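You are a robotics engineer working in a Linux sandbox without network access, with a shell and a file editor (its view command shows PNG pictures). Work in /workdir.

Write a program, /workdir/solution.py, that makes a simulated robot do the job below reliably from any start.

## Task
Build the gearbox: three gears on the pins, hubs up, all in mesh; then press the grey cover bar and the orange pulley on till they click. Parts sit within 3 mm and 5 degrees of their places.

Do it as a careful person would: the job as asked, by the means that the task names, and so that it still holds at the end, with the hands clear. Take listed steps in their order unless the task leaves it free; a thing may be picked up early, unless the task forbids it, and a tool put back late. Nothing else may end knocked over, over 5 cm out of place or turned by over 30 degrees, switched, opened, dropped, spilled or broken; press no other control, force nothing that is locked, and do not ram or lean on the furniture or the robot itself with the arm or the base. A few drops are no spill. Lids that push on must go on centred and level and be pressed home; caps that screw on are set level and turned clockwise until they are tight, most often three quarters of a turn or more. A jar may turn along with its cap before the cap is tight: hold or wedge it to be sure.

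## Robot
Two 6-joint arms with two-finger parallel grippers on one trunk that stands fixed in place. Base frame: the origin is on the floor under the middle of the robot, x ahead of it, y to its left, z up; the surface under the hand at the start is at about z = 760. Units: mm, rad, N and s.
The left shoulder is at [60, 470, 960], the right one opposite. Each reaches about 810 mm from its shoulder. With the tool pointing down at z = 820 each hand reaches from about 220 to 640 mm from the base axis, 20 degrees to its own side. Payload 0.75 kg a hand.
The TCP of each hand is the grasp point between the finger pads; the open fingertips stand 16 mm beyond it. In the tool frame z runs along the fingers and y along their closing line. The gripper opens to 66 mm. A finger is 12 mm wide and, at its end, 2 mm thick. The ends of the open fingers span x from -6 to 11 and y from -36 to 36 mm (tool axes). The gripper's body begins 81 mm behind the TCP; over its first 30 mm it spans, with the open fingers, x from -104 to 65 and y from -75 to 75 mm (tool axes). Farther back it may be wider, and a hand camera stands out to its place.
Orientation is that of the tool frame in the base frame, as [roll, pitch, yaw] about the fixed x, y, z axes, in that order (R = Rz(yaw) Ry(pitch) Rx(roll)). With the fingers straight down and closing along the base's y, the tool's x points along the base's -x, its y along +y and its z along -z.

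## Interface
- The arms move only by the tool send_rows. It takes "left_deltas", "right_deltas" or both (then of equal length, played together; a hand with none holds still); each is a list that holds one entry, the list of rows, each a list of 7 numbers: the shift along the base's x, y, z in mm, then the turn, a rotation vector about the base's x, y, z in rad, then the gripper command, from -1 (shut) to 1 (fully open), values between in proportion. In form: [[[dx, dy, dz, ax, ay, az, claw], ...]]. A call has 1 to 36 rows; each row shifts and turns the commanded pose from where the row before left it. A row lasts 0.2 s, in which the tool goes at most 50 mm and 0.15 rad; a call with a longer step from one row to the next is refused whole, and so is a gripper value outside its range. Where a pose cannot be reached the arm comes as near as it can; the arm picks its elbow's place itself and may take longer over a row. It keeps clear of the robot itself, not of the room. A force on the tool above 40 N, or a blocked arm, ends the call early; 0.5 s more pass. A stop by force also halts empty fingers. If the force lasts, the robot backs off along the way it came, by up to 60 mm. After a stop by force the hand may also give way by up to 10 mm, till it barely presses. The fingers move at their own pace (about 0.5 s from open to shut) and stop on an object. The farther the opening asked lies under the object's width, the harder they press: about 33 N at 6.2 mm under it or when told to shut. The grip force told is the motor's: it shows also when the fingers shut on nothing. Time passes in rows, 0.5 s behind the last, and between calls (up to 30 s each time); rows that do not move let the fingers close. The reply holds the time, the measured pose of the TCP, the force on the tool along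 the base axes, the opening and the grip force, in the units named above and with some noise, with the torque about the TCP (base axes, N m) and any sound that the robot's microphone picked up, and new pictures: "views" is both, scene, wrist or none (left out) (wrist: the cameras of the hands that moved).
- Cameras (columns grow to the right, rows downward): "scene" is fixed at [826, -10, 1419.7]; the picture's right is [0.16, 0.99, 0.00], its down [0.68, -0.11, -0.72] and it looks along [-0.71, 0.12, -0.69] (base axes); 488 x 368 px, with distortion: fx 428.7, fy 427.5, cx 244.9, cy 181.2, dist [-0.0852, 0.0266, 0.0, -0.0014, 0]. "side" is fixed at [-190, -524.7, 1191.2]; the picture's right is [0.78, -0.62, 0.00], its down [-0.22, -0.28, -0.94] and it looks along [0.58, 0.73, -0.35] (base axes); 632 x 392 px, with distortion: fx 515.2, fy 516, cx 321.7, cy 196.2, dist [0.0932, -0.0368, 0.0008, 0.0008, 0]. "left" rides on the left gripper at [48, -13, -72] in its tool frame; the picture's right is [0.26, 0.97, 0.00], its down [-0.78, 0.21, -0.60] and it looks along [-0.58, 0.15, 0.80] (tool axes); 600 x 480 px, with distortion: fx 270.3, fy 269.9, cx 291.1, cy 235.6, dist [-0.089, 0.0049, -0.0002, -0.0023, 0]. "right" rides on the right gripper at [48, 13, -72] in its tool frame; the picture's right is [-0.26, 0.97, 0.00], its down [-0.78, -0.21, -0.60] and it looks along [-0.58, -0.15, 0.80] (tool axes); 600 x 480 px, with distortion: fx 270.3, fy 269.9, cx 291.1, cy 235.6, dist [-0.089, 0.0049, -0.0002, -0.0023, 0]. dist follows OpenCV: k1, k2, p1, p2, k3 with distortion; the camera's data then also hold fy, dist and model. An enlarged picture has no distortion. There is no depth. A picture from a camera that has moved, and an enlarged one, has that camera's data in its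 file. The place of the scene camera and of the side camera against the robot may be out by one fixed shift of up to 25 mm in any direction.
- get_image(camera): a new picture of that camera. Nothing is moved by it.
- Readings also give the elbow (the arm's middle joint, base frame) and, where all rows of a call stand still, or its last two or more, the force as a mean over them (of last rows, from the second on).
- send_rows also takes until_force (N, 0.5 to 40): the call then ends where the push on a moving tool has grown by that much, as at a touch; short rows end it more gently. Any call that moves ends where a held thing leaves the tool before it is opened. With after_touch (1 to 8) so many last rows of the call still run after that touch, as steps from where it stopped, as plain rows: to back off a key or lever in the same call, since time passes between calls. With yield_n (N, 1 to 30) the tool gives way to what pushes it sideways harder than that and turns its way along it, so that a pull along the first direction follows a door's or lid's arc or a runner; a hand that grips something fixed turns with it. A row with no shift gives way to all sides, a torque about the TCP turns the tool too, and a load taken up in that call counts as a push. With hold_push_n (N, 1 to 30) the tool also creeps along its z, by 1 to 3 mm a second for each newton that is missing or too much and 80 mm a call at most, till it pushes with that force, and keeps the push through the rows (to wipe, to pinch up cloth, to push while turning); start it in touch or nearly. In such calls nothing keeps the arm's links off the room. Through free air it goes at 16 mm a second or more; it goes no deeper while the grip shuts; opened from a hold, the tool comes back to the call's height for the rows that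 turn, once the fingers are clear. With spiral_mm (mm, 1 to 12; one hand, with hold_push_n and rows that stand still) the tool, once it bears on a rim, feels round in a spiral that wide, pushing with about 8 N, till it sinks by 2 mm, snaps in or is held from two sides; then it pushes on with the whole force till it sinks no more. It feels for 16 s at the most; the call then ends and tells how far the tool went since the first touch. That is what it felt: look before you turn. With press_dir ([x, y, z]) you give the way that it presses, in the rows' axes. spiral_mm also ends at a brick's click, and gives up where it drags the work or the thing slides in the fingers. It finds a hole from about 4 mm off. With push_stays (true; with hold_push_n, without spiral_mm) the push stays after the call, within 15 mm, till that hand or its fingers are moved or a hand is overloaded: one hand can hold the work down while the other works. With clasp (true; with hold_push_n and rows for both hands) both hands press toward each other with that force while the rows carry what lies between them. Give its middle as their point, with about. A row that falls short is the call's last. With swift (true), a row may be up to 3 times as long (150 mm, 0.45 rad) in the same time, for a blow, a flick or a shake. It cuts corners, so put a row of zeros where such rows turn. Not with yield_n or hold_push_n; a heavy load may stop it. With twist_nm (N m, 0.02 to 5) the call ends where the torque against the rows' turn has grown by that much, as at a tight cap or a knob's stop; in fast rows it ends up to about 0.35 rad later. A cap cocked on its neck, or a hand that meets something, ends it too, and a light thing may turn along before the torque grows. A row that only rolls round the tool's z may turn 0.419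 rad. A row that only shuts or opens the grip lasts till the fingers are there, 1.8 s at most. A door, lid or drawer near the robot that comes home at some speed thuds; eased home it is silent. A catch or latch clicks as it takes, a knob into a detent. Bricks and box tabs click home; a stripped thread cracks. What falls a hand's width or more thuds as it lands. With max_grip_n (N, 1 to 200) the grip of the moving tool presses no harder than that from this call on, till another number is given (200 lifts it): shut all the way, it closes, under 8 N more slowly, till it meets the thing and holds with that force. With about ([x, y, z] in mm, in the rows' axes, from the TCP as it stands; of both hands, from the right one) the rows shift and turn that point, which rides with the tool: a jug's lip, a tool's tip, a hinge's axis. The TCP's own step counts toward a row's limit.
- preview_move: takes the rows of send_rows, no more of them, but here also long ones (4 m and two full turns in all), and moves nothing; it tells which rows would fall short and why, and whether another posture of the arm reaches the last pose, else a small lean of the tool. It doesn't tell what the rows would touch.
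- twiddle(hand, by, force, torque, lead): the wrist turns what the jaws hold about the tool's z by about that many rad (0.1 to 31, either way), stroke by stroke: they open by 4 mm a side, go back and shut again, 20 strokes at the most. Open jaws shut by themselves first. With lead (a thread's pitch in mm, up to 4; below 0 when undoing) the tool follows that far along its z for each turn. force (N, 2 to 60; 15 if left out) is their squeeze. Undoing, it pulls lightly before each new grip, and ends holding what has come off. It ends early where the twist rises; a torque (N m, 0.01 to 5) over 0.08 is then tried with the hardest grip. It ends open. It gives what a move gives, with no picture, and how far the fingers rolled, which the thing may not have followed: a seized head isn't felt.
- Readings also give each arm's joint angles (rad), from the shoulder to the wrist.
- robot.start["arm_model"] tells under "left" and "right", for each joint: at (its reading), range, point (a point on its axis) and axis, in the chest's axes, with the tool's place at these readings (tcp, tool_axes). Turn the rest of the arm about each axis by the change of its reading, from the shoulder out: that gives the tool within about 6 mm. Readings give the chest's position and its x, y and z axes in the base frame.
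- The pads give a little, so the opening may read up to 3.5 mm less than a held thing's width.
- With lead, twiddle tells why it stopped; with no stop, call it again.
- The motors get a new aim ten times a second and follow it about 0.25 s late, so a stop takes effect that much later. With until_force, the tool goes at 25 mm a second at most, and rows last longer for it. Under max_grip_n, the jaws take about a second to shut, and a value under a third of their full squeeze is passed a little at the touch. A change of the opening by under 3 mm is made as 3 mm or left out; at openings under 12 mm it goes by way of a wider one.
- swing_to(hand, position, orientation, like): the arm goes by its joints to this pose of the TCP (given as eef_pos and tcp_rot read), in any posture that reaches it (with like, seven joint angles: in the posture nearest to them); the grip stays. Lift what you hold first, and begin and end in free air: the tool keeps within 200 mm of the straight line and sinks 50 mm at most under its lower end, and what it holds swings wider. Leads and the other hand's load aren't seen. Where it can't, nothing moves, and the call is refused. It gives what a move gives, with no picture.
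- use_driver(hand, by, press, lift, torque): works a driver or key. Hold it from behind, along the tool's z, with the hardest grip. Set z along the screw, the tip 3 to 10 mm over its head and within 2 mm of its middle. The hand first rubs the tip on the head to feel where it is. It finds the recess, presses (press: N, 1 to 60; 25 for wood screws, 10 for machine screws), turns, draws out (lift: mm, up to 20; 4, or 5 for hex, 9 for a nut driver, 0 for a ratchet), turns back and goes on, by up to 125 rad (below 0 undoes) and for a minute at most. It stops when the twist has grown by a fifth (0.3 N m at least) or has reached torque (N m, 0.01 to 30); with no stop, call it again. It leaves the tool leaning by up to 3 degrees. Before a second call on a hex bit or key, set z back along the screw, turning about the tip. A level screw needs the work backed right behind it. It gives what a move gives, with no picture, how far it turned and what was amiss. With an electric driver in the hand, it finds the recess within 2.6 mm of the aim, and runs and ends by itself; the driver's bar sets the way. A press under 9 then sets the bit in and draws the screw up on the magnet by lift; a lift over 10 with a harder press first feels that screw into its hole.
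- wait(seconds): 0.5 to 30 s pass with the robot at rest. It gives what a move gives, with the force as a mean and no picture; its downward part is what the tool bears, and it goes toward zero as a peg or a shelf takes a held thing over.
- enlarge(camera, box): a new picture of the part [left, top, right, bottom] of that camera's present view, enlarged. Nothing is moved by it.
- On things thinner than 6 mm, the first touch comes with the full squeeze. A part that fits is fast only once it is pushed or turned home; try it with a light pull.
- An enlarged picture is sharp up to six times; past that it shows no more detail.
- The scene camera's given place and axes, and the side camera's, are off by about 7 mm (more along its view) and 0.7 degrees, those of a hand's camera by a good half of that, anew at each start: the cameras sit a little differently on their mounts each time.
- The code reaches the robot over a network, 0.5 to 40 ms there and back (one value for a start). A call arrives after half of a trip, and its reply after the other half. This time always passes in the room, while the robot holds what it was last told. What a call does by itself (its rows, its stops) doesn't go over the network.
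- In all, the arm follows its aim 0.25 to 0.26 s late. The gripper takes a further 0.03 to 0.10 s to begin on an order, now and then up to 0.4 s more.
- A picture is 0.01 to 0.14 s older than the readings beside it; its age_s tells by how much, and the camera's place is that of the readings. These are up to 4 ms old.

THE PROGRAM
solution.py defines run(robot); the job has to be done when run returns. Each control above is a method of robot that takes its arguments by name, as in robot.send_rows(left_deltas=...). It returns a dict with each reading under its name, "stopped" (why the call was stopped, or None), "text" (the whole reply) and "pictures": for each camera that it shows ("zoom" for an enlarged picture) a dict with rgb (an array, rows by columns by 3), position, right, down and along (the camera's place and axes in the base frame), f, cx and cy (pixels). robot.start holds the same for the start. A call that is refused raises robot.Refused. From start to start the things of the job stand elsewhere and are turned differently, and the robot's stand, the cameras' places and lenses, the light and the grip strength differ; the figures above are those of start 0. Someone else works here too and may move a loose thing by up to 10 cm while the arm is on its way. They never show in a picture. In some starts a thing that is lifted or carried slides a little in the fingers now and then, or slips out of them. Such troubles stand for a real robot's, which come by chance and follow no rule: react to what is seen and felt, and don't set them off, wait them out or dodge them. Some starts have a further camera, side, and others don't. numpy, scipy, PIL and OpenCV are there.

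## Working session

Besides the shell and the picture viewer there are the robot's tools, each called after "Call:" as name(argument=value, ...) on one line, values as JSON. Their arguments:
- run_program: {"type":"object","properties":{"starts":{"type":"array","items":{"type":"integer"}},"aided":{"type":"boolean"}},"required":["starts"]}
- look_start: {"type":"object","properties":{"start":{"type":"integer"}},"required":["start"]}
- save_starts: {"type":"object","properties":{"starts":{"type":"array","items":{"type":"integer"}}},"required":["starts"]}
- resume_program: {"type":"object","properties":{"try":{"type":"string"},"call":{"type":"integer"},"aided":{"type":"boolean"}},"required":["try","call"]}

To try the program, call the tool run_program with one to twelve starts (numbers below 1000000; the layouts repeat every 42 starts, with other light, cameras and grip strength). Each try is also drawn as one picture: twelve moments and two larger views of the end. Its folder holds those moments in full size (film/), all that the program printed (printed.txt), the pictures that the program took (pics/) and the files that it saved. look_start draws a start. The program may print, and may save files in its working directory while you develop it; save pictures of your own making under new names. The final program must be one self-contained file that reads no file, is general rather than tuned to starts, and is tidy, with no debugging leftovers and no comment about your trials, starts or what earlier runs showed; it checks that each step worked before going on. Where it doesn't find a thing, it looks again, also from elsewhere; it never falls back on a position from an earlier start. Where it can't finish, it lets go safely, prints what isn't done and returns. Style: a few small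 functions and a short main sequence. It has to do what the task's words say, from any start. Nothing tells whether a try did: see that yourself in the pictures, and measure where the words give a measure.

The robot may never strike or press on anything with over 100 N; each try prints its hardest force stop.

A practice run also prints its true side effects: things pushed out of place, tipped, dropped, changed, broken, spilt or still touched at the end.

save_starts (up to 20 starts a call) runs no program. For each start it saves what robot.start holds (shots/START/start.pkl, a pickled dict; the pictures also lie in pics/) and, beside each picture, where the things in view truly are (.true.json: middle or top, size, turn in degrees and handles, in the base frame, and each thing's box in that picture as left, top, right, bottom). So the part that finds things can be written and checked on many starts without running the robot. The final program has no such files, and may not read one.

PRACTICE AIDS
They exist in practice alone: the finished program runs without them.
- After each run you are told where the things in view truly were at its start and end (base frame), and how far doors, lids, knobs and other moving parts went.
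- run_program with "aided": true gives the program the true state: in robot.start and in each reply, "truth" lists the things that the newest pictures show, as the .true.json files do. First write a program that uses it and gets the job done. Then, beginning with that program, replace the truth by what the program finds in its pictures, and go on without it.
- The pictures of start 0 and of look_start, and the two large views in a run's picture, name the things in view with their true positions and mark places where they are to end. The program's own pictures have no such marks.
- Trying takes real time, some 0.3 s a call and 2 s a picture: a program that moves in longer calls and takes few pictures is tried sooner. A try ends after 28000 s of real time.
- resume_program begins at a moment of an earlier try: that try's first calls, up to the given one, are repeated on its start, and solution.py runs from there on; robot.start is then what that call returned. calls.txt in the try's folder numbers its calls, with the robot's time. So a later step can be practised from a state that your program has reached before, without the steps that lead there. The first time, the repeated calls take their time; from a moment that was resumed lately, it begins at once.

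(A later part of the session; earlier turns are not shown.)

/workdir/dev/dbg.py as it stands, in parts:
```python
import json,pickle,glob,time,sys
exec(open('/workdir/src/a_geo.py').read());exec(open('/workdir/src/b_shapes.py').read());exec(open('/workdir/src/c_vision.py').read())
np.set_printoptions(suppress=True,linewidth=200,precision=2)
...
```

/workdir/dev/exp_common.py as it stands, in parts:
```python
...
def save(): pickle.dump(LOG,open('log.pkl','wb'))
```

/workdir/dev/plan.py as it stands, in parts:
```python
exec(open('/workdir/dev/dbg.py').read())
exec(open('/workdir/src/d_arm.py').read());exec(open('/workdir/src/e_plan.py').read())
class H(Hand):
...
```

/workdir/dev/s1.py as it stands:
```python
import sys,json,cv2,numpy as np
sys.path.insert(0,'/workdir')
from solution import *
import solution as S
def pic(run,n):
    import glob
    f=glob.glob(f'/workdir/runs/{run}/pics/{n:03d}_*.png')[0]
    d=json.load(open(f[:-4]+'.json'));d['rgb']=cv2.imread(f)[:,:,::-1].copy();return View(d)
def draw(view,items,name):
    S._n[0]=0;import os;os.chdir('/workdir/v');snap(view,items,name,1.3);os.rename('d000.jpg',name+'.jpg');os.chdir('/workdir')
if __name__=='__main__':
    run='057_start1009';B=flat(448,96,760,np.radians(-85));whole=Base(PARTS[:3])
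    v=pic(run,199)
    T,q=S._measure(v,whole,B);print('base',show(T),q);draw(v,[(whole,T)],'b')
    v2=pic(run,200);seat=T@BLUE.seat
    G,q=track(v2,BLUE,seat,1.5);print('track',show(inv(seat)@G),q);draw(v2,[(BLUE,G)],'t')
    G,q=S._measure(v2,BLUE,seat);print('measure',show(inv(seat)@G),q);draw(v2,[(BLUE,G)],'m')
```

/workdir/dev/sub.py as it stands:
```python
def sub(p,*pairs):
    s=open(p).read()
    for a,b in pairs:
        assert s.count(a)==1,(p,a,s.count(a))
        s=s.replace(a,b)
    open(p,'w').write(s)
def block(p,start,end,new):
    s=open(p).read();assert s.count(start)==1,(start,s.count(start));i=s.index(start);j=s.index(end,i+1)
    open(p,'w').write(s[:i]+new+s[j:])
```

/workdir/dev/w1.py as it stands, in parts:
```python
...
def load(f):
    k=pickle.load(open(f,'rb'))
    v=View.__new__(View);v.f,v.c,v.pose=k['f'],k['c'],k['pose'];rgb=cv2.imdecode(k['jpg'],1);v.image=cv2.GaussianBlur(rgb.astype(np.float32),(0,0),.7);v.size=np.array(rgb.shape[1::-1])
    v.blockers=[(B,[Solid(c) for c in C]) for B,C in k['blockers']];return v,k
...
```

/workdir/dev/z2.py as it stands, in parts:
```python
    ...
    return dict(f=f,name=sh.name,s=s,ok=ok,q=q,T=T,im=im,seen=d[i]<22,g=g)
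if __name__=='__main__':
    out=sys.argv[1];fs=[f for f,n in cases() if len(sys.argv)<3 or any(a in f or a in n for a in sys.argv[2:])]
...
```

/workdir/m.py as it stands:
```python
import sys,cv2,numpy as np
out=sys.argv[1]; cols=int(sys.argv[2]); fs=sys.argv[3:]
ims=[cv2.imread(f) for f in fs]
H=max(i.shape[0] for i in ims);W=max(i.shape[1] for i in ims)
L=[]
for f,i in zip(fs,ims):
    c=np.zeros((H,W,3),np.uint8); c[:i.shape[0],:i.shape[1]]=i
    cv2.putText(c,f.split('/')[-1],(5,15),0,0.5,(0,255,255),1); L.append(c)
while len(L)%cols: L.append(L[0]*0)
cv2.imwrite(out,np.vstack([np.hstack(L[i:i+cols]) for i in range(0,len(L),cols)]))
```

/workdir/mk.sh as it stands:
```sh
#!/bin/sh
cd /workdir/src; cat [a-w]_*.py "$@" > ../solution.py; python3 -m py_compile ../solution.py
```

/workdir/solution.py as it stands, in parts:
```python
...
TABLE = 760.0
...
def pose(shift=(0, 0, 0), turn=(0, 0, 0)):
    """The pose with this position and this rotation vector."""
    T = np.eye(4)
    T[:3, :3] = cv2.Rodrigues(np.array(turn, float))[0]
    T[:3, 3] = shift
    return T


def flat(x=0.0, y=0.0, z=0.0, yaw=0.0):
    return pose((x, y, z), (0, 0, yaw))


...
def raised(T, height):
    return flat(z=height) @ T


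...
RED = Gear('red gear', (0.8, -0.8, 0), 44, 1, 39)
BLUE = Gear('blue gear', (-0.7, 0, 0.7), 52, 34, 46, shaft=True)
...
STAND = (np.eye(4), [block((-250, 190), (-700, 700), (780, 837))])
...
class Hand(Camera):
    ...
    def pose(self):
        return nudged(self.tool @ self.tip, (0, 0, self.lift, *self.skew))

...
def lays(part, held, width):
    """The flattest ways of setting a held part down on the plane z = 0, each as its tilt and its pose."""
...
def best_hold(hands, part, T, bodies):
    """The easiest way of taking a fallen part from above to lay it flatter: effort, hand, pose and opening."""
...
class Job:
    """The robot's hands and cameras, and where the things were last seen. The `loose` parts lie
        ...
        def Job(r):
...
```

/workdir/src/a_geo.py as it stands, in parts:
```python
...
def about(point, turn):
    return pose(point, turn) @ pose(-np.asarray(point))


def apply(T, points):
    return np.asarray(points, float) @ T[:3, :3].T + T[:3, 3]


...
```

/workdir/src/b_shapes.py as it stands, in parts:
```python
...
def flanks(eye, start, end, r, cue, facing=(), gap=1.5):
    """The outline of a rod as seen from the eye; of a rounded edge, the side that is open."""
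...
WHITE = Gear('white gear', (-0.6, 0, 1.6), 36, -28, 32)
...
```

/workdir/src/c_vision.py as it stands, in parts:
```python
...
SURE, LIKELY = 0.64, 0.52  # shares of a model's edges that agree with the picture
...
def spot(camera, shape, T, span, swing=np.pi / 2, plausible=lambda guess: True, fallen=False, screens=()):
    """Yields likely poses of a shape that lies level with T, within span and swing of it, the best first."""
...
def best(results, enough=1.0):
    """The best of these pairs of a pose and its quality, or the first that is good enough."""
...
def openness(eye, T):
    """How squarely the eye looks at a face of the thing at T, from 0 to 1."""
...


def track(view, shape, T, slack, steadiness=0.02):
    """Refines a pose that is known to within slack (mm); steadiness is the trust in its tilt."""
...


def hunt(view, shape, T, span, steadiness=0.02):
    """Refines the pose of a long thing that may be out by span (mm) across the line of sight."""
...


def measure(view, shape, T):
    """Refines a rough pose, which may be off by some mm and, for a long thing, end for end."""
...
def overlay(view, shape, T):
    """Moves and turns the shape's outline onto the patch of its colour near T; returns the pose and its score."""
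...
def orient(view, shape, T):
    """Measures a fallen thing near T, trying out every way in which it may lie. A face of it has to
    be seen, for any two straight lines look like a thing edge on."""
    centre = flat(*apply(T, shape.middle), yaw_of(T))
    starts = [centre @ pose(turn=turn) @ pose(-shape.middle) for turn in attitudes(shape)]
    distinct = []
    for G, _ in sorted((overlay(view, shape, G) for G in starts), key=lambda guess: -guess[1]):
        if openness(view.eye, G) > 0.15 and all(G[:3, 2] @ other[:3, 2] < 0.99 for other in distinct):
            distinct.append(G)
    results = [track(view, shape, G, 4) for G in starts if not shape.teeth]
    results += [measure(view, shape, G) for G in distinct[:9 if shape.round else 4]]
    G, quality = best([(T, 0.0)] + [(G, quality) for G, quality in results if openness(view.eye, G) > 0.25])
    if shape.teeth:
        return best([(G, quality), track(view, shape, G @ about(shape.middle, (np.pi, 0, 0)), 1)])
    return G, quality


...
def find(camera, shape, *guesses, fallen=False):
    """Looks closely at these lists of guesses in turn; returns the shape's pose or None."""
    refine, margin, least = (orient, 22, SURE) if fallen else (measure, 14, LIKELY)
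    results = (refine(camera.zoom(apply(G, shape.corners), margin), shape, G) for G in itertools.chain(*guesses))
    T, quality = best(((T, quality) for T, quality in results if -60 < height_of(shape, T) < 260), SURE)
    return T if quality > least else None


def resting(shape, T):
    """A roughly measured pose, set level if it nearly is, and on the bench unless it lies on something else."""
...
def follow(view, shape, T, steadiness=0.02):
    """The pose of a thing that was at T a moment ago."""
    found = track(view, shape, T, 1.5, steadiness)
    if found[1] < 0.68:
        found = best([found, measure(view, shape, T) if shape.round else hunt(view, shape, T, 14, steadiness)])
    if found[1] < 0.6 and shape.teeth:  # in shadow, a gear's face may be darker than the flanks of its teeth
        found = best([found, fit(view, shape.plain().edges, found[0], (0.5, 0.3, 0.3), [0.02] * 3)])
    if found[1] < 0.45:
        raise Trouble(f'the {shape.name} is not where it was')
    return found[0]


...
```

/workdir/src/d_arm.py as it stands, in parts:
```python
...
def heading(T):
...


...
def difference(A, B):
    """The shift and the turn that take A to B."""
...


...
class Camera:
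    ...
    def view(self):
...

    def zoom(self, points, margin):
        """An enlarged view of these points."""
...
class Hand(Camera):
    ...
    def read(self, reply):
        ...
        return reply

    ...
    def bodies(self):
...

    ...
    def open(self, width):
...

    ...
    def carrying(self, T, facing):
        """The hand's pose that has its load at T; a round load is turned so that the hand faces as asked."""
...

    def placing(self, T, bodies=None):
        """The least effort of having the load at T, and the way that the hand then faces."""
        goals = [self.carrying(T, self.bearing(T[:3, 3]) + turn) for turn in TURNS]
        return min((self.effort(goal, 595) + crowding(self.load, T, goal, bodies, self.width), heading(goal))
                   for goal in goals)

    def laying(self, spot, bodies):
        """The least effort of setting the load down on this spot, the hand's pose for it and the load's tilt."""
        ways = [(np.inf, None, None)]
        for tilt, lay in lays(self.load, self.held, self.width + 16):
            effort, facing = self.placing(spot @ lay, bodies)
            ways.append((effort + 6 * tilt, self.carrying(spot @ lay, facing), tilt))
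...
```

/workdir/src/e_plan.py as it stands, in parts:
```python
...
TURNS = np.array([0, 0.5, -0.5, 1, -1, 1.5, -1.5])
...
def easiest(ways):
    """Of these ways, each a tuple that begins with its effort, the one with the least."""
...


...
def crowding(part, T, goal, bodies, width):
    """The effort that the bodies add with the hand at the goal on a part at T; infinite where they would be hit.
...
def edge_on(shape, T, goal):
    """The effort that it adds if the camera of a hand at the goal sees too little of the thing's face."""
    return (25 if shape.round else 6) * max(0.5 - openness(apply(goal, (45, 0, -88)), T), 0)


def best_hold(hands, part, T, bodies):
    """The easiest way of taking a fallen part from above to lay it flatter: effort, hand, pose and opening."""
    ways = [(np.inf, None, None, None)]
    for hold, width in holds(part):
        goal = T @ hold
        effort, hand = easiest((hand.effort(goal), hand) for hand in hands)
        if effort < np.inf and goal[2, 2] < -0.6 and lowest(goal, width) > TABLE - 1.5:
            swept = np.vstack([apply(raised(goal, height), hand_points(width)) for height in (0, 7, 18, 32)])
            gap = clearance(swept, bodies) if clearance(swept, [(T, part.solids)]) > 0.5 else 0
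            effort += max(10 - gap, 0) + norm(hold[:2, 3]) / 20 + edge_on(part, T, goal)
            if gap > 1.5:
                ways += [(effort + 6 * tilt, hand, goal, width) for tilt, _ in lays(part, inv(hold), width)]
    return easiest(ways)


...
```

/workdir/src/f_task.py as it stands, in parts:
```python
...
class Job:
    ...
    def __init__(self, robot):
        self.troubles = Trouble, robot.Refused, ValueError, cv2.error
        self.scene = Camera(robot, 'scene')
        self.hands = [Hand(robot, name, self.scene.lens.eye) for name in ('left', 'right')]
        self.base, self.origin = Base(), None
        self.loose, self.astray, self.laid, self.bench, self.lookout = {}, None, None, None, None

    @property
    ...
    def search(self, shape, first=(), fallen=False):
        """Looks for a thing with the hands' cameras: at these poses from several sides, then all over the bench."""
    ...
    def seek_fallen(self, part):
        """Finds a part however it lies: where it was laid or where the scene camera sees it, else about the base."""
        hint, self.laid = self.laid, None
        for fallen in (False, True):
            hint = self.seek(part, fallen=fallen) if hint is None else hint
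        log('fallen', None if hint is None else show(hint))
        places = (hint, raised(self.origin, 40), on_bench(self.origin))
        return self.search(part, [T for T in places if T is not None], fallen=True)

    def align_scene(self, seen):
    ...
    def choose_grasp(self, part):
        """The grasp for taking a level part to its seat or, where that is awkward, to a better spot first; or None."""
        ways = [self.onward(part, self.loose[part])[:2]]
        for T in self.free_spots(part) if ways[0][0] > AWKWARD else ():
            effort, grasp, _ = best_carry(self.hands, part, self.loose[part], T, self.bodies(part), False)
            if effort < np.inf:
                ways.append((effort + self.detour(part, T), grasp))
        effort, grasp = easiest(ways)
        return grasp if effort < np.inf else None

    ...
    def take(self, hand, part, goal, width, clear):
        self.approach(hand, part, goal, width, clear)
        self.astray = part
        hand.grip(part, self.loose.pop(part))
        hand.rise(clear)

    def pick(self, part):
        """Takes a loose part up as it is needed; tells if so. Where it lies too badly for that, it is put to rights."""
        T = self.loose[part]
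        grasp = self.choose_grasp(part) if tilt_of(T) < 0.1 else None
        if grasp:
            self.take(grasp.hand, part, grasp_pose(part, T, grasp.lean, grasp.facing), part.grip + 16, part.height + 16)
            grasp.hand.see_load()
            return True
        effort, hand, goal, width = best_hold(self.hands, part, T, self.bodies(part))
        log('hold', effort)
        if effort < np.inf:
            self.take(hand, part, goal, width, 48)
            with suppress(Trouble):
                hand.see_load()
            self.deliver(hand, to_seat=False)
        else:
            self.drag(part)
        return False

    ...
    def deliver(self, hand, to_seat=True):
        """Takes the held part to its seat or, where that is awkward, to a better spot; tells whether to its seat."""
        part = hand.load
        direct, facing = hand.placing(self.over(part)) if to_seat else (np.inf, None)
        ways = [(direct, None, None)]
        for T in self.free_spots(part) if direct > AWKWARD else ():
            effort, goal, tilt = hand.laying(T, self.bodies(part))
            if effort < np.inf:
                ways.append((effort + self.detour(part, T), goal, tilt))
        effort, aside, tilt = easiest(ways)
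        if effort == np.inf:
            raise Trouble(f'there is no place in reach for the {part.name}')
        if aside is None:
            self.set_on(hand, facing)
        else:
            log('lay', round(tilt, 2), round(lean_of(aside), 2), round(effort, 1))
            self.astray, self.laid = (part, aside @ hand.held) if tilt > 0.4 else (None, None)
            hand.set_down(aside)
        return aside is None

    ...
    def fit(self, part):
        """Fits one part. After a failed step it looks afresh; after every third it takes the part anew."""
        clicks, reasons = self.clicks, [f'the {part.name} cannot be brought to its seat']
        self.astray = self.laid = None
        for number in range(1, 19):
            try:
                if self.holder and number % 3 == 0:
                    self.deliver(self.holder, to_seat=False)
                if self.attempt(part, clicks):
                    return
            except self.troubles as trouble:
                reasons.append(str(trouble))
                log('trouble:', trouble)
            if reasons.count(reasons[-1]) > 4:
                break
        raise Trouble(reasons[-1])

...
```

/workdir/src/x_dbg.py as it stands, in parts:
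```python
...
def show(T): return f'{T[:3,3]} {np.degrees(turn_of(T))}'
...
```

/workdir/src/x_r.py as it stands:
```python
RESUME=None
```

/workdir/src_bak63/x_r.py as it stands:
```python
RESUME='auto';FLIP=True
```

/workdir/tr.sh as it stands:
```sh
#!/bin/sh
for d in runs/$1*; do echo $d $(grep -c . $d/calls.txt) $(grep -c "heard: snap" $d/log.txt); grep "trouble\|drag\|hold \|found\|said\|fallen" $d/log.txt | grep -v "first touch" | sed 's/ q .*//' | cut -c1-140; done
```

View /workdir/v/a.png

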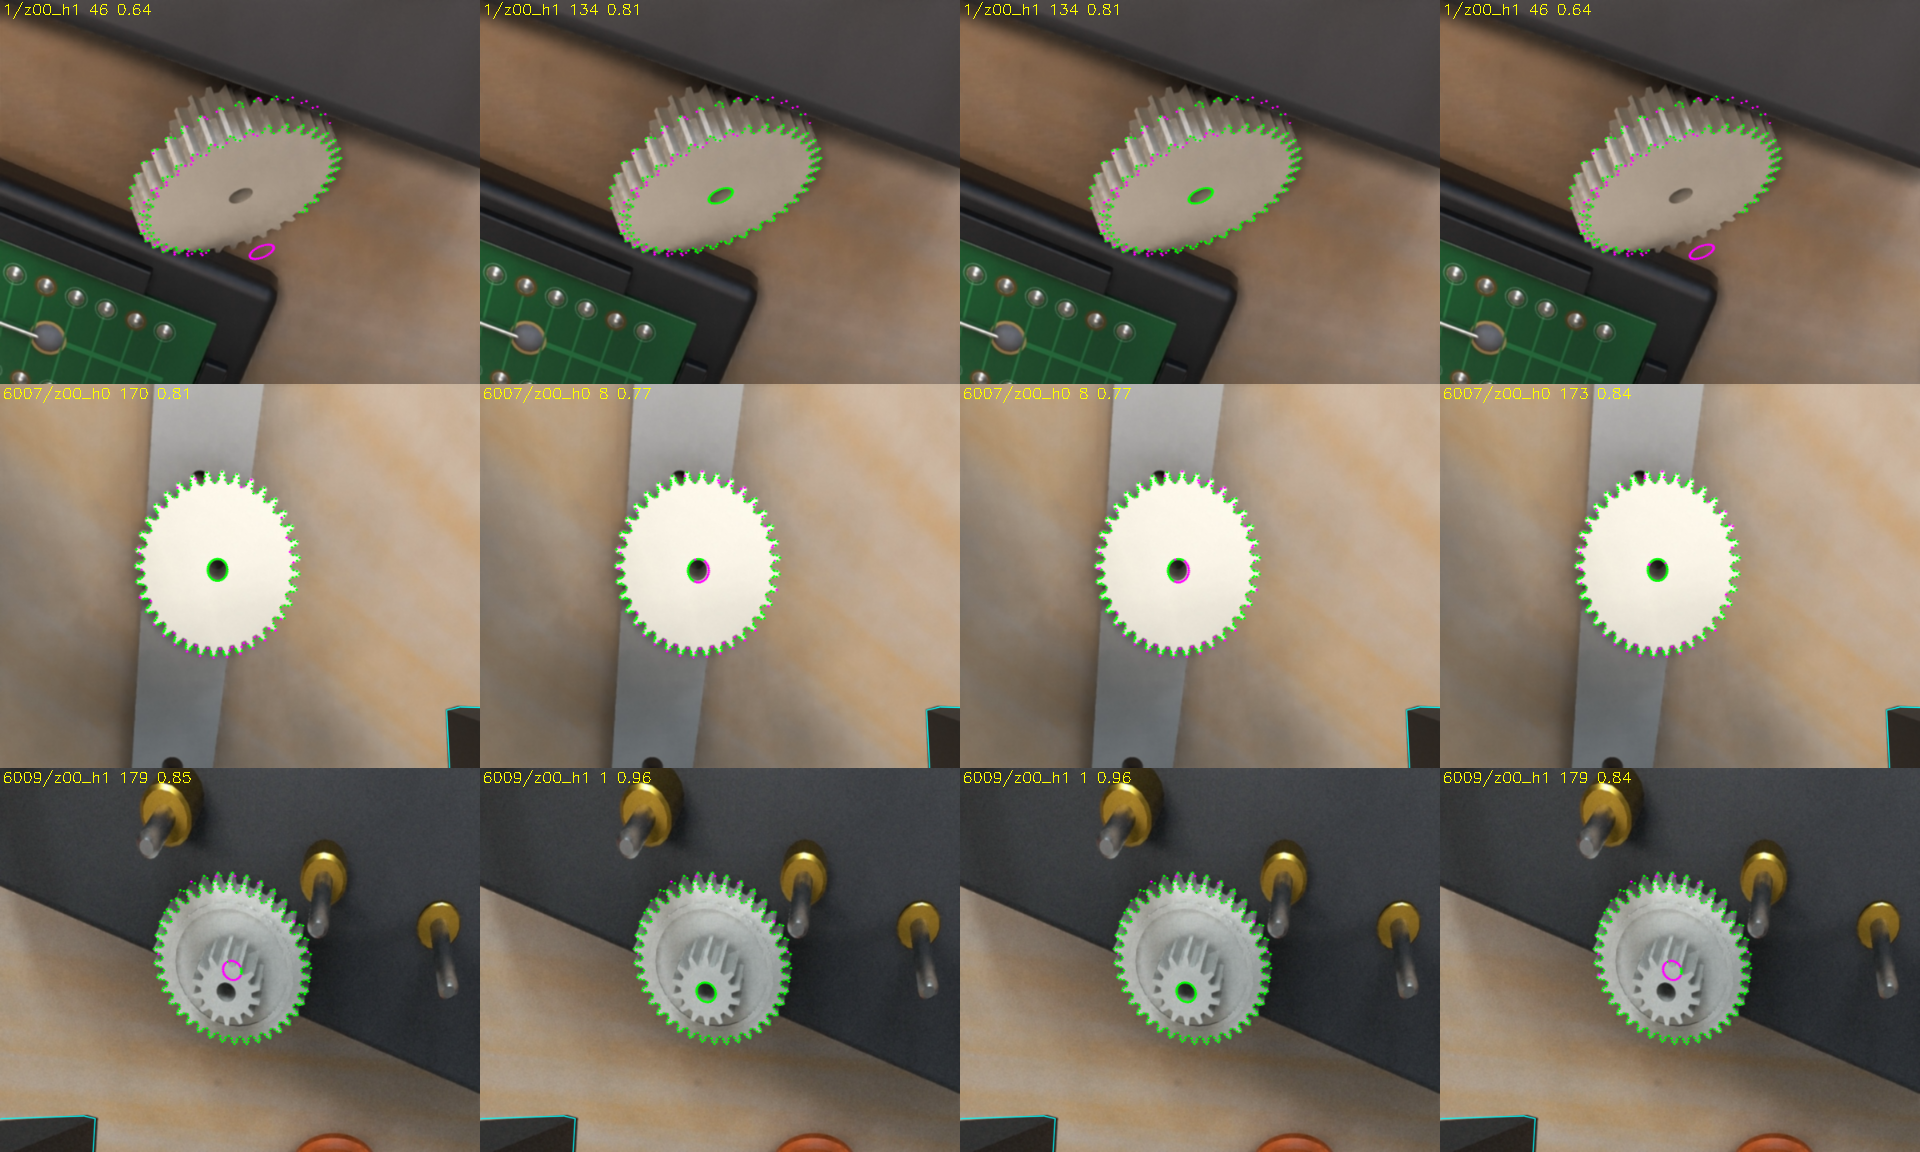

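```bash
cd /workdir; python3 - <<'E'
exec(open('dev/sub.py').read())
sub('src/c_vision.py',
("""    G, quality = best([(T, 0.0)] + [(G, quality) for G, quality in results if openness(view.eye, G) > 0.25])
    if shape.teeth:
        return best([(G, quality), track(view, shape, G @ about(shape.middle, (np.pi, 0, 0)), 1)])
    return G, quality
""","""    found = best([(T, 0.0)] + [(G, quality) for G, quality in results if openness(view.eye, G) > 0.25])
    for _ in range(2 if shape.teeth else 0):
        found = best([found, track(view, shape, found[0] @ about(shape.middle, (np.pi, 0, 0)), 1)])
    return found


def in_any_light(refine, view, shape, T):
    \"\"\"Refines a pose; a gear's also without the cues, for in shade its face may be darker than its flanks.\"\"\"
    found = refine(view, shape, T)
    if shape.teeth and found[1] < SURE:
        plain = refine(view, shape.plain(), T)
        return plain if plain[1] > SURE else found
    return found
"""),
("    results = (refine(camera.zoom(apply(G, shape.corners), margin), shape, G) for G in itertools.chain(*guesses))\n",
"""    results = (in_any_light(refine, camera.zoom(apply(G, shape.corners), margin), shape, G)
               for G in itertools.chain(*guesses))
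"""),
("""        found = best([found, measure(view, shape, T) if shape.round else hunt(view, shape, T, 14, steadiness)])
    if found[1] < 0.6 and shape.teeth:  # in shadow, a gear's face may be darker than the flanks of its teeth
""","""        refine = measure if shape.round else partial(hunt, span=14, steadiness=steadiness)
        found = best([found, in_any_light(refine, view, shape, T)])
    if found[1] < 0.6 and shape.teeth:
"""))
E
./mk.sh x_dbg.py; cat > dev/s4.py <<'E'
exec(open('/workdir/dev/s1.py').read().split("if __name__")[0])
run='064_start4212';S._G['in']=1
R=pickle.load(open('/workdir/v/zb0.pkl','rb'));T=[r['T'] for r in R if '4212' in r['f'] and 'hzoom0' in r['f']][0];T=resting(WHITE,T)
F=pic(run,128)
class C:view=staticmethod(lambda:F)
G=list(spot(C,WHITE,T,50,.21));ims=[]
for n,g in((127,T),(129,G[0])):
    v=pic(run,n)
    for i,(X,q) in enumerate(((g,0),measure(v,WHITE,g),measure(v,WHITE.plain(),g),measure(v,WHITE.plain(),overlay(v,WHITE.plain(),g)[0]))):
        print(n,i,f'{q:.2f} open {openness(v.eye,X):.2f}',show(X));draw(v,[(WHITE.plain(),X)],f's{n}_{i}');ims.append(f'v/s{n}_{i}.jpg')
import os;os.system('python3 m.py v/a.png 4 '+' '.join(ims))
from PIL import Image
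im=Image.open('v/a.png'); im.resize((im.width*5//8, im.height*5//8)).save('v/a.png')
E
python3 dev/s4.py
```

```text
127 0 0.00 open 0.29 [ 353.68 -217.24  776.85] [-163.32    9.43   69.63]
127 1 0.08 open 0.19 [ 372.85 -221.92  757.21] [165.3  -19.62 -63.51]
127 2 0.17 open 0.22 [ 372.23 -213.05  763.12] [-165.72   12.96   65.2 ]
127 3 0.34 open 0.03 [ 377.82 -207.    779.62] [173.06 -13.65 -44.44]
129 0 0.00 open 0.32 [ 377.68 -211.24  776.85] [-163.32    9.43   69.63]
129 1 0.23 open 0.27 [ 364.31 -206.22  788.96] [-165.51    7.08   63.87]
129 2 0.31 open 0.24 [ 364.24 -206.5   789.69] [-166.99    8.2    61.16]
129 3 0.35 open 0.04 [ 389.67 -208.82  773.21] [171.77  -7.61 -45.02]
```

View /workdir/v/a.png

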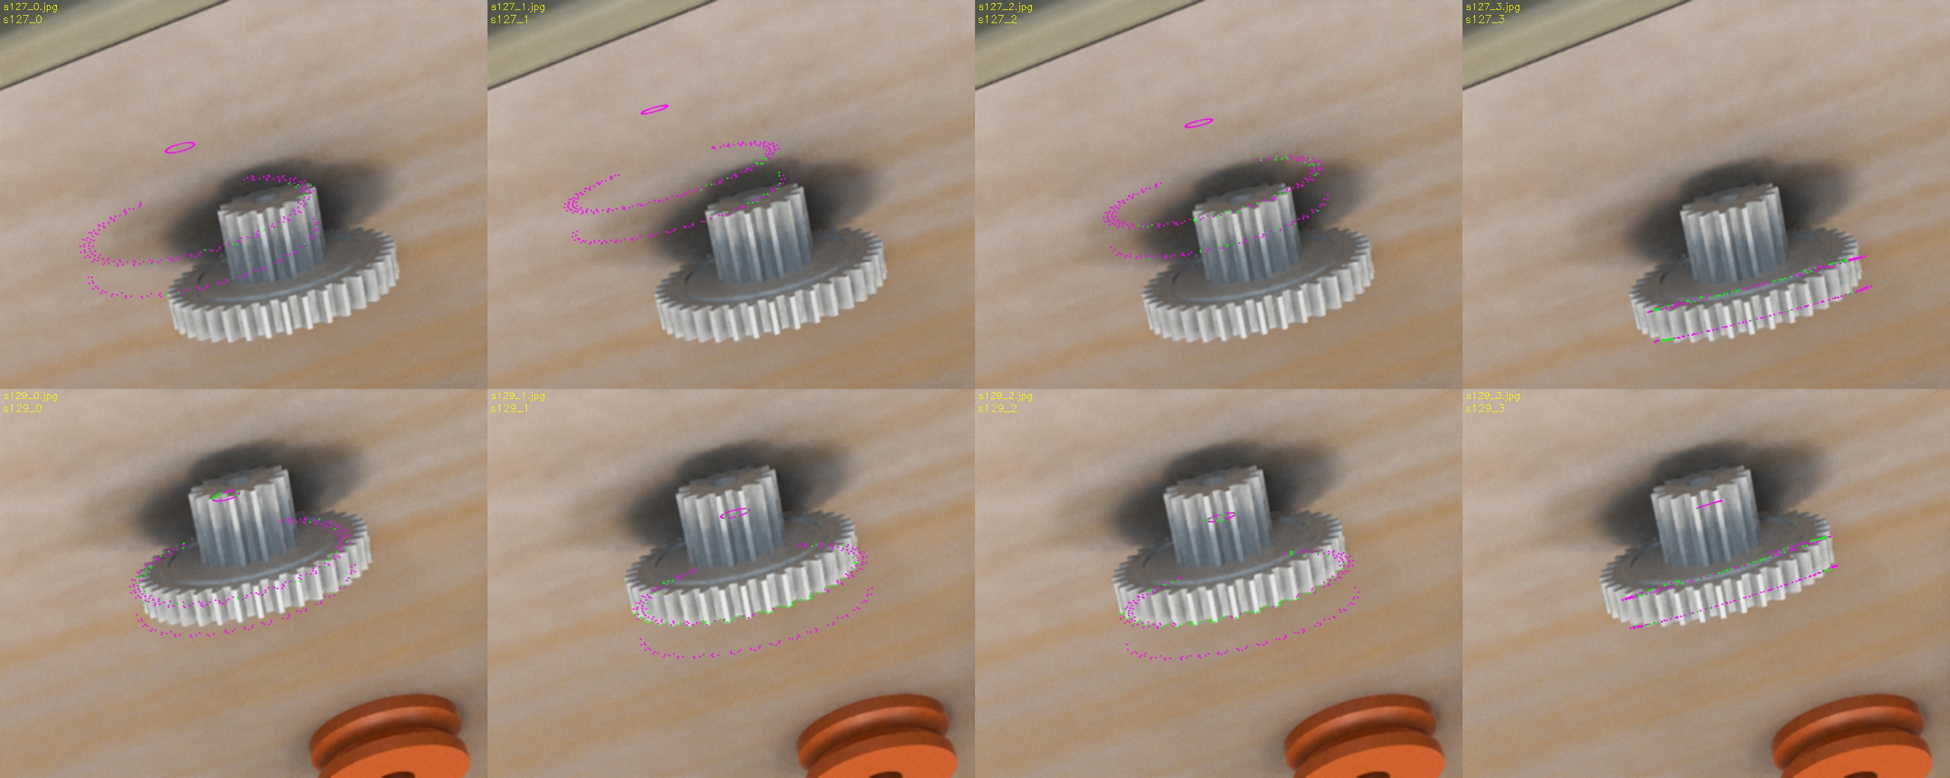

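```bash
cd /workdir; cat > dev/p1.py <<'E'
import sys,pickle,time;sys.path.insert(0,'/workdir')
import solution as S
from solution import *
class R:
    start=pickle.load(open('/workdir/shots/0/start.pkl','rb'));Refused=Exception
job=Job(R());H=job.hands
def lying(part,x,y,d,tilt):
    T=flat(x,y,0,d)@pose(turn=(0,-tilt,0));return raised(T,TABLE-apply(T,part.corners)[:,2].min())
def report(part,T):
    e,h,g,w=best_hold(H,part,T,[STAND])
    if h is None:return '   none        '
    t=lays(part,inv(g)@T,w)[0][0]
    return f'{e:4.1f} {h.name[0]} o{openness(apply(g,(45,0,-88)),T):.2f} t{t:.1f}'
if __name__=='__main__':
  for part in (WHITE,RED,BLUE):
    for x,y in((350,-208),(280,0),(420,0),(420,150)):
        t=time.time();print(part.name[:4],x,y,' | '.join(report(part,lying(part,x,y,d,part.tilts[-1])) for d in np.arange(8)*np.pi/4),f'{(time.time()-t)/8:.1f}s')
  print(-lying(WHITE,0,0,0,2.3)[:3,2])
E
python3 dev/p1.py
```

```text
whit 350 -208  7.8 r o0.49 t0.9 |  7.4 r o0.49 t0.9 |  7.8 r o0.49 t0.9 |  8.1 r o0.67 t1.0 |  7.7 r o0.67 t1.0 |  7.4 r o0.67 t1.0 |  7.8 r o0.67 t1.0 |  8.2 r o0.49 t0.9 0.1s
whit 280 0 11.5 r o0.84 t1.2 | 11.2 l o0.84 t1.2 |  7.6 r o0.49 t0.9 |  8.0 r o0.49 t0.9 |  8.1 l o0.67 t1.0 |  8.0 l o0.49 t0.9 |  7.6 l o0.49 t0.9 | 11.2 r o0.84 t1.2 0.1s
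whit 420 0  7.8 l o0.49 t0.9 |  7.6 r o0.49 t0.9 |  7.7 r o0.49 t0.9 |  8.2 r o0.49 t0.9 |  9.1 l o0.84 t1.2 |  8.2 l o0.49 t0.9 |  7.7 l o0.49 t0.9 |  7.6 l o0.49 t0.9 0.1s
whit 420 150  7.8 l o0.49 t0.9 |  8.1 l o0.49 t0.9 |  7.9 l o0.67 t1.0 |  7.6 l o0.84 t1.2 |  7.9 l o0.67 t1.0 |  8.1 l o0.67 t1.0 |  7.8 l o0.49 t0.9 |  7.5 l o0.49 t0.9 0.1s
red  350 -208  8.1 r o0.67 t0.9 | 14.9 r o0.25 t1.2 |  8.0 r o0.67 t0.9 |  7.7 r o0.67 t0.9 |  7.3 r o0.67 t0.9 |  6.9 r o0.67 t0.9 |  7.3 r o0.67 t0.9 |  8.7 r o0.84 t1.2 0.1s
red  280 0 15.8 l o0.51 t2.5 | 15.7 r o0.51 t2.5 |  9.4 r o0.84 t1.2 |  7.9 r o0.67 t0.9 |  8.7 l o0.84 t1.2 |  7.9 l o0.67 t0.9 |  9.4 l o0.84 t1.2 | 15.7 l o0.51 t2.5 0.1s
red  420 0  8.0 r o0.67 t0.9 |  9.1 l o0.84 t1.2 |  8.1 r o0.67 t0.9 |  9.2 r o0.84 t1.2 | 10.6 l o0.84 t1.2 |  9.1 l o0.84 t1.2 |  8.1 l o0.67 t0.9 |  9.1 r o0.84 t1.2 0.1s
red  420 150  8.1 l o0.67 t0.9 |  7.7 l o0.67 t0.9 |  8.5 l o0.84 t1.2 |  9.0 l o0.84 t1.2 |  8.5 l o0.84 t1.2 |  7.6 l o0.67 t0.9 |  8.0 l o0.67 t0.9 | 14.9 l o0.25 t1.2 0.1s
blue 350 -208  7.6 r o0.49 t0.9 |  7.4 r o0.49 t0.9 |  7.6 r o0.67 t0.9 |  7.2 r o0.67 t0.9 |  6.8 r o0.67 t0.9 |  6.5 r o0.67 t0.9 |  6.8 r o0.67 t0.9 |  7.3 r o0.67 t0.9 0.1s
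blue 280 0  8.5 r o0.84 t1.2 |  8.1 l o0.84 t1.2 |  7.5 r o0.49 t0.9 |  7.4 r o0.67 t0.9 |  7.2 l o0.67 t0.9 |  7.4 l o0.67 t0.9 |  7.5 l o0.49 t0.9 |  8.1 r o0.84 t1.2 0.1s
blue 420 0  7.7 l o0.49 t0.9 |  7.5 r o0.49 t0.9 |  7.6 r o0.49 t0.9 |  7.5 r o0.67 t0.9 |  8.7 l o0.84 t1.2 |  7.5 l o0.67 t0.9 |  7.6 l o0.49 t0.9 |  7.5 l o0.49 t0.9 0.1s
blue 420 150  7.6 l o0.49 t0.9 |  7.2 l o0.67 t0.9 |  7.0 l o0.67 t0.9 |  7.5 l o0.84 t1.2 |  7.0 l o0.67 t0.9 |  7.2 l o0.67 t0.9 |  7.6 l o0.67 t0.9 |  7.4 l o0.49 t0.9 0.1s
[ 0.75 -0.    0.67]
```

```bash
cd /workdir; python3 - <<'E'
exec(open('dev/sub.py').read())
sub('src/e_plan.py',
("    return (25 if shape.round else 6) * max(","    return (50 if shape.round else 6) * max("),
('''def best_hold(hands, part, T, bodies):
    """The easiest way of taking a fallen part from above to lay it flatter: effort, hand, pose and opening."""
''','''def best_hold(hands, part, T, bodies, tried):
    """The easiest way of taking a fallen part from above to lay it flatter, if possible unlike the
    poses that have been tried: effort, hand, pose and opening."""
'''),
("""            effort += max(10 - gap, 0) + norm(hold[:2, 3]) / 20 + edge_on(part, T, goal)
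""","""            effort += max(10 - gap, 0) + norm(hold[:2, 3]) / 20
            effort += max(edge_on(part, T, raised(goal, height)) for height in (0, 44))
            effort += 5 * sum(norm(difference(other, goal) / (60, 60, 60, 1, 1, 1)) < 0.7 for other in tried)
"""))
sub('src/d_arm.py',
('''        """The least effort of having the load at T, and the way that the hand then faces."""
        goals = [self.carrying(T, self.bearing(T[:3, 3]) + turn) for turn in TURNS]
        return min((self.effort(goal, 595) + crowding(self.load, T, goal, bodies, self.width), heading(goal))
                   for goal in goals)
''','''        """The least effort of having the load at T, and the way that the hand then faces.
        A load that is still upside down should not look away, for it has to be seen to be taken again."""
        ways, bearing = [], self.bearing(T[:3, 3])
        for turn in TURNS:
            goal = self.carrying(T, bearing + turn)
            away = -(flat(yaw=-bearing) @ goal @ self.held)[0, 2] * (T[2, 2] < 0 < self.load.teeth)
            effort = self.effort(goal, 595) + crowding(self.load, T, goal, bodies, self.width) + 6 * max(away, 0)
            ways.append((effort, heading(goal)))
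        return min(ways)
'''))
sub('src/f_task.py',
("""    where they were found; the one that is `astray` has been taken up since, and perhaps `laid` down tilted.\"\"\"""",
"""    where they were found. The one that is `astray` has been taken up since and may lie in any way,
    perhaps at `trace`; `tried` are the holds that have been tried on it.\"\"\""""),
("        self.loose, self.astray, self.laid, self.bench, self.lookout = {}, None, None, None, None\n",
"        self.loose, self.tried = {}, []\n        self.astray = self.trace = self.bench = self.lookout = None\n"),
("""        \"\"\"Finds a part however it lies: where it was laid or where the scene camera sees it, else about the base.\"\"\"
        hint, self.laid = self.laid, None
""","""        \"\"\"Finds a part however it lies: where it was last or where the scene camera sees it, else about the base.\"\"\"
        hint, self.trace = self.trace, None
"""),
("""        return self.search(part, [T for T in places if T is not None], fallen=True)
""","""        self.trace = self.search(part, [T for T in places if T is not None], fallen=True)
        return self.trace
"""),
("        self.astray = part\n","        self.astray, self.trace = part, None\n"),
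("best_hold(self.hands, part, T, self.bodies(part))\n","best_hold(self.hands, part, T, self.bodies(part), self.tried)\n"),
("""        if effort < np.inf:
            self.take(hand, part, goal, width, 48)""","""        if effort < np.inf:
            self.tried.append(goal)
            self.take(hand, part, goal, width, 48)"""),
("self.astray, self.laid = (part,","self.astray, self.trace = (part,"),
("        self.astray = self.laid = None\n","        self.astray, self.trace, self.tried = None, None, []\n"))
E
./mk.sh x_dbg.py; sed -i 's/\[STAND\])/[STAND],[])/; s/o{openness(apply(g,(45,0,-88)),T):.2f}/o{openness(apply(raised(g,44),(45,0,-88)),T):.2f}/' dev/p1.py; python3 dev/p1.py; cat > dev/p2.py <<'E'
from p1 import *
rng=np.random.default_rng(0)
for part in (WHITE,RED,BLUE):
  for k in range(8):
    T=lying(part,rng.uniform(260,480),rng.uniform(-250,250),0 if k%2 else rng.uniform(0,6.3),np.pi if k%2 else part.tilts[-1]);s=f'{part.name[:4]} {T[:2,3].round()}'
    if k==0:T=lying(part,280,0,0,part.tilts[-1])
    for step in range(5):
        e,h,g,w=best_hold(H,part,T,[STAND],[])
        if h is None:s+=' none';break
        o=openness(apply(raised(g,44),(45,0,-88)),T)
        h.load,h.held,h.width=part,inv(g)@T,w-12
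        e2,g2,t=easiest(h.laying(flat(x,y,TABLE),[STAND]) for x,y in rng.uniform((250,-210),(430,210),(5,2)))
        h.load=None
        if g2 is None:s+=' nolay';break
        T=g2@h.held;s+=f' -> {h.name[0]} e{e:.0f} o{o:.2f} lay e{e2:.0f} t{t:.1f}'
        if t<1.5:break
    print(s)
E
cd dev; python3 p2.py
```

```text
whit 350 -208  8.5 r o0.67 t1.0 | 14.6 r o0.57 t2.3 |  8.5 r o0.67 t1.0 |  8.1 r o0.67 t1.0 |  7.7 r o0.67 t1.0 |  7.4 r o0.67 t1.0 |  7.8 r o0.67 t1.0 |  8.2 r o0.67 t1.0 0.1s
whit 280 0 11.5 r o0.79 t1.2 | 11.2 l o0.79 t1.2 |  9.2 l o0.79 t1.2 |  8.3 r o0.67 t1.0 |  8.1 l o0.67 t1.0 |  8.3 l o0.67 t1.0 |  9.2 r o0.79 t1.2 | 11.2 r o0.79 t1.2 0.1s
whit 420 0  8.6 l o0.67 t1.0 |  9.0 l o0.80 t1.2 |  8.6 r o0.67 t1.0 |  8.4 r o0.67 t1.0 |  9.1 l o0.80 t1.2 |  8.4 l o0.67 t1.0 |  8.6 l o0.67 t1.0 |  9.0 r o0.80 t1.2 0.1s
whit 420 150  8.5 l o0.67 t1.0 |  8.2 l o0.67 t1.0 |  7.9 l o0.67 t1.0 |  7.6 l o0.79 t1.2 |  7.9 l o0.67 t1.0 |  8.1 l o0.67 t1.0 |  8.5 l o0.67 t1.0 | 15.1 l o0.57 t2.3 0.1s
red  350 -208  8.1 r o0.71 t0.9 | 15.2 r o0.61 t2.5 |  8.0 r o0.71 t0.9 |  7.7 r o0.71 t0.9 |  7.3 r o0.71 t0.9 |  6.9 r o0.71 t0.9 |  7.3 r o0.71 t0.9 |  8.7 r o0.82 t1.2 0.1s
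red  280 0 15.8 l o0.61 t2.5 | 15.7 r o0.61 t2.5 |  9.4 r o0.83 t1.2 |  7.9 r o0.71 t0.9 |  8.7 l o0.83 t1.2 |  7.9 l o0.71 t0.9 |  9.4 l o0.83 t1.2 | 15.7 l o0.61 t2.5 0.1s
red  420 0  8.0 r o0.71 t0.9 |  9.1 l o0.83 t1.2 |  8.1 r o0.71 t0.9 |  9.2 r o0.83 t1.2 | 10.6 l o0.83 t1.2 |  9.1 l o0.83 t1.2 |  8.1 l o0.71 t0.9 |  9.1 r o0.83 t1.2 0.1s
red  420 150  8.1 l o0.71 t0.9 |  7.7 l o0.71 t0.9 |  8.5 l o0.83 t1.2 |  9.0 l o0.83 t1.2 |  8.5 l o0.83 t1.2 |  7.6 l o0.71 t0.9 |  8.0 l o0.71 t0.9 | 15.2 l o0.61 t2.5 0.1s
blue 350 -208  7.6 r o0.65 t0.9 | 14.3 r o0.55 t2.2 |  7.6 r o0.65 t0.9 |  7.2 r o0.65 t0.9 |  6.8 r o0.65 t0.9 |  6.5 r o0.65 t0.9 |  6.8 r o0.65 t0.9 |  7.3 r o0.66 t0.9 0.1s
blue 280 0  8.5 r o0.78 t1.2 |  8.1 l o0.78 t1.2 |  8.1 r o0.66 t0.9 |  7.4 r o0.65 t0.9 |  7.2 l o0.66 t0.9 |  7.4 l o0.65 t0.9 |  8.1 l o0.66 t0.9 |  8.1 r o0.78 t1.2 0.1s
blue 420 0  7.7 r o0.66 t0.9 |  7.7 l o0.66 t0.9 |  7.7 r o0.65 t0.9 |  7.5 r o0.66 t0.9 |  8.7 l o0.79 t1.2 |  7.5 l o0.66 t0.9 |  7.7 l o0.65 t0.9 |  7.7 r o0.66 t0.9 0.1s
blue 420 150  7.6 l o0.65 t0.9 |  7.2 l o0.65 t0.9 |  7.0 l o0.66 t0.9 |  7.5 l o0.78 t1.2 |  7.0 l o0.66 t0.9 |  7.2 l o0.65 t0.9 |  7.6 l o0.65 t0.9 | 15.4 l o0.55 t2.2 0.1s
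[ 0.75 -0.    0.67]
whit [ 400. -115.] -> r e11 o0.79 lay e9 t1.2
whit [267. 115.] -> l e14 o0.99 lay e15 t2.3 -> r e8 o0.67 lay e8 t1.0
whit [328.  -7.] -> r e12 o0.79 lay e9 t1.2
whit [278. 166.] -> l e14 o0.99 lay e15 t2.3 -> l e8 o0.67 lay e8 t1.0
whit [398. 214.] -> l e7 o0.67 lay e8 t1.0
whit [433. -43.] -> r e14 o0.86 lay e16 t2.3 -> r e8 o0.67 lay e8 t1.0
whit [379. -29.] -> r e8 o0.67 lay e8 t1.0
whit [ 445. -217.] -> r e14 o0.86 lay e16 t2.3 -> r e9 o0.79 lay e9 t1.2
red  [382.  47.] -> l e16 o0.61 lay e17 t2.5 -> r e16 o0.61 lay e16 t2.5 -> r e8 o0.71 lay e7 t0.9
red  [300. 190.] -> l e15 o0.99 lay e16 t2.5 -> r e9 o0.83 lay e9 t1.2
red  [ 386. -247.] -> r e7 o0.71 lay e7 t0.9
red  [370. 122.] -> l e15 o0.86 lay e17 t2.5 -> l e8 o0.71 lay e7 t0.9
red  [416. -20.] -> r e10 o0.83 lay e9 t1.2
red  [366. 157.] -> l e15 o0.86 lay e17 t2.5 -> l e8 o0.71 lay e7 t0.9
red  [352.  21.] -> l e10 o0.82 lay e9 t1.2
red  [476. 237.] -> l e15 o0.86 lay e17 t2.5 -> l e8 o0.71 lay e7 t0.9
blue [457.  42.] -> r e8 o0.78 lay e9 t1.2
blue [357.  44.] -> l e14 o0.86 lay e16 t2.2 -> l e8 o0.78 lay e9 t1.2
blue [454. 145.] -> l e7 o0.66 lay e7 t0.9
blue [347. 246.] -> l e14 o0.86 lay e16 t2.2 -> l e7 o0.65 lay e7 t0.9
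blue [359. -53.] -> r e8 o0.66 lay e7 t0.9
blue [296. 176.] -> l e14 o0.86 lay e16 t2.2 -> l e7 o0.65 lay e8 t0.9
blue [ 478. -118.] -> r e7 o0.66 lay e8 t0.9
blue [399. -72.] -> r e14 o0.86 lay e16 t2.2 -> r e7 o0.65 lay e7 t0.9
```

```bash
cd /workdir; echo "RESUME=(0,0,0)" > src/x_r.py; ./mk.sh x_dbg.py x_r.py
```

```text
(no output)
```

Call:
resume_program(try="064_start4212", call=84)

```text
start 4212: the program ran to its end; ended at 1121 s after 269 calls; force stops 0; side effects: none; picture: runs/066_start4212/film.png
truly, at the start (base frame, mm): gearbox base middle [477.0, -17.0, 794.0], turned -99.0 degrees; white gear middle [372.0, -276.0, 768.0], turned 130.0 degrees; red gear middle [354.0, 165.0, 768.0], turned -46.0 degrees; blue gear middle [524.0, 181.0, 776.0], turned -102.0 degrees; cover bar middle [375.0, -60.0, 764.0], turned -99.0 degrees; pulley middle [463.0, -205.0, 766.0], turned 125.0 degrees; green practice board middle [595.0, -35.0, 774.0], turned -90.0 degrees; steel board holder middle [595.0, -35.0, 767.0], turned -90.0 degrees
truly, at the end (base frame, mm): gearbox base middle [432.0, -55.0, 794.0], turned -99.0 degrees; white gear middle [436.0, -27.0, 800.0], turned 6.0 degrees; red gear middle [354.0, 165.0, 768.0], turned -46.0 degrees; blue gear middle [524.0, 181.0, 776.0], turned -102.0 degrees; cover bar middle [375.0, -53.0, 764.0], turned -94.0 degrees; pulley middle [463.0, -205.0, 766.0], turned 125.0 degrees; empty white reel middle [535.0, -595.0, 772.0], turned -70.0 degrees; kitchen scale tare button middle [624.0, -525.0, 779.0], slid to -0.0 (shut 0.0, open 2.0)
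truly, parts that move: servo dial turns from 0 (shut) to 180 (open) degrees: 0 at the start, 0 to 0 on the way, 0 at the end; yellow bell button slides from 0 (shut) to 2 (open) mm: -0 at the start, -0 to -0 on the way, -0 at the end; test button slides from 0 (shut) to 2 (open) mm: -0 at the start, -0 to -0 on the way, -0 at the end; kitchen scale tare button slides from 0 (shut) to 2 (open) mm: -0 at the start, -0 to -0 on the way, -0 at the end; top desk drawer slides from 0 (shut) to 360 (open) mm: 0 at the start, 0 to 0 on the way, 0 at the end; spray head slides from 0 (shut) to 5 (open) mm: -0 at the start, -0 to -0 on the way, -0 at the end; soldering switch slides from 0 (shut) to 12 (open) mm: 0 at the start, 0 to 0 on the way, 0 at the end; motor switch slides from 0 (shut) to 12 (open) mm: 0 at the start, 0 to 0 on the way, 0 at the end
```

Call:
resume_program(try="064_start4212", call=60)

```text
start 4212: the program ran to its end; ended at 803 s after 235 calls; force stops 0; side effects: none; picture: runs/067_start4212/film.png
truly, at the start (base frame, mm): gearbox base middle [477.0, -17.0, 794.0], turned -99.0 degrees; white gear middle [372.0, -276.0, 768.0], turned 130.0 degrees; red gear middle [354.0, 165.0, 768.0], turned -46.0 degrees; blue gear middle [524.0, 181.0, 776.0], turned -102.0 degrees; cover bar middle [375.0, -60.0, 764.0], turned -99.0 degrees; pulley middle [463.0, -205.0, 766.0], turned 125.0 degrees; green practice board middle [595.0, -35.0, 774.0], turned -90.0 degrees; steel board holder middle [595.0, -35.0, 767.0], turned -90.0 degrees
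truly, at the end (base frame, mm): gearbox base middle [432.0, -55.0, 794.0], turned -99.0 degrees; white gear middle [436.0, -27.0, 800.0], turned 4.0 degrees; red gear middle [354.0, 165.0, 768.0], turned -46.0 degrees; blue gear middle [524.0, 181.0, 776.0], turned -102.0 degrees; cover bar middle [375.0, -60.0, 764.0], turned -99.0 degrees; pulley middle [463.0, -205.0, 766.0], turned 125.0 degrees; empty white reel middle [535.0, -595.0, 772.0], turned -70.0 degrees; motor switch middle [643.0, 419.0, 782.0], slid to 0.0 (shut 0.0, open 12.0); servo dial middle [653.0, 369.0, 790.0], turned to 0.0 degrees (shut 0.0, open 180.0); kitchen scale tare button middle [624.0, -525.0, 779.0], slid to -0.0 (shut 0.0, open 2.0); yellow bell button middle [652.0, 323.0, 779.0], slid to -0.0 (shut 0.0, open 2.0)
truly, parts that move: servo dial turns from 0 (shut) to 180 (open) degrees: 0 at the start, 0 to 0 on the way, 0 at the end; yellow bell button slides from 0 (shut) to 2 (open) mm: -0 at the start, -0 to -0 on the way, -0 at the end; test button slides from 0 (shut) to 2 (open) mm: -0 at the start, -0 to -0 on the way, -0 at the end; kitchen scale tare button slides from 0 (shut) to 2 (open) mm: -0 at the start, -0 to -0 on the way, -0 at the end; top desk drawer slides from 0 (shut) to 360 (open) mm: 0 at the start, 0 to 0 on the way, 0 at the end; spray head slides from 0 (shut) to 5 (open) mm: -0 at the start, -0 to -0 on the way, -0 at the end; soldering switch slides from 0 (shut) to 12 (open) mm: 0 at the start, 0 to 0 on the way, 0 at the end; motor switch slides from 0 (shut) to 12 (open) mm: 0 at the start, 0 to 0 on the way, 0 at the end
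```

```bash
cd /workdir; ls -d runs/06[6-9]*; for r in 066 067; do ./tr.sh $r; grep -h "lay \|placed\|plan" runs/$r*/log.txt | sed 's/ q .*//'; done
```

```text
runs/066_start4212
runs/067_start4212
runs/066_start4212 353 0
c61 #132 fallen None
c147 #913 found white gear [ 354.38 -215.37  778.19] [-154.05  -15.39   63.59] [ 354.38 -215.37  776.82] [-154.05  -15.39   63.59]
c147 #913 hold 8.55926459681475
c185 #931 fallen [ 337.88 -135.39  775.39] [-32.63  51.48  39.66]
c224 #1268 found white gear [ 338.65 -148.98  762.43] [  -0.57   -0.2  -106.28] [ 338.65 -148.98  760.  ] [  -0.     -0.   -106.28]
c147 #913 plan white gear right -0.5 2.3 50
c162 #920 lay 1.04 0.79 11.1
c224 #1268 plan white gear right 0.2 0.0 29
c265 #1289 placed white gear [ 0.78 -0.88  1.18] [-0.17 -0.25 -1.56]
runs/067_start4212 295 0
c47 #24 fallen [ 508.67 -180.77  776.11] [ 0.02 -0.03  0.29]
c51 #33 found white gear [ 503.43 -179.02  779.32] [  89.87 -154.93   -1.01] [ 503.43 -179.02  776.15] [  89.87 -154.93   -1.01]
c51 #33 hold 14.411059516438296
c87 #49 fallen [ 356.63 -209.13  776.63] [ -17.03 -135.95  -34.96]
c121 #375 found white gear [ 357.06 -215.59  779.28] [-144.46   10.79   50.89] [ 357.06 -215.59  776.78] [-144.46   10.79   50.89]
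c121 #375 hold 8.251881353808635
c158 #391 fallen [ 353.08 -210.98  775.34] [-34.6   48.75  15.  ]
c190 #672 found white gear [ 351.4  -217.38  765.43] [  -0.42    1.12 -102.72] [ 351.4  -217.38  760.  ] [  -0.     -0.   -102.73]
c51 #33 plan white gear right 0.25 -0.1 50
c64 #38 lay 2.31 -0.57 19.3
c121 #375 plan white gear right -0.5 1.8 50
c134 #380 lay 1.04 0.8 10.9
c190 #672 plan white gear right 0.2 0.0 29
c231 #693 placed white gear [ 0.39 -0.32  1.32] [-0.19 -0.16 -3.9 ]
```

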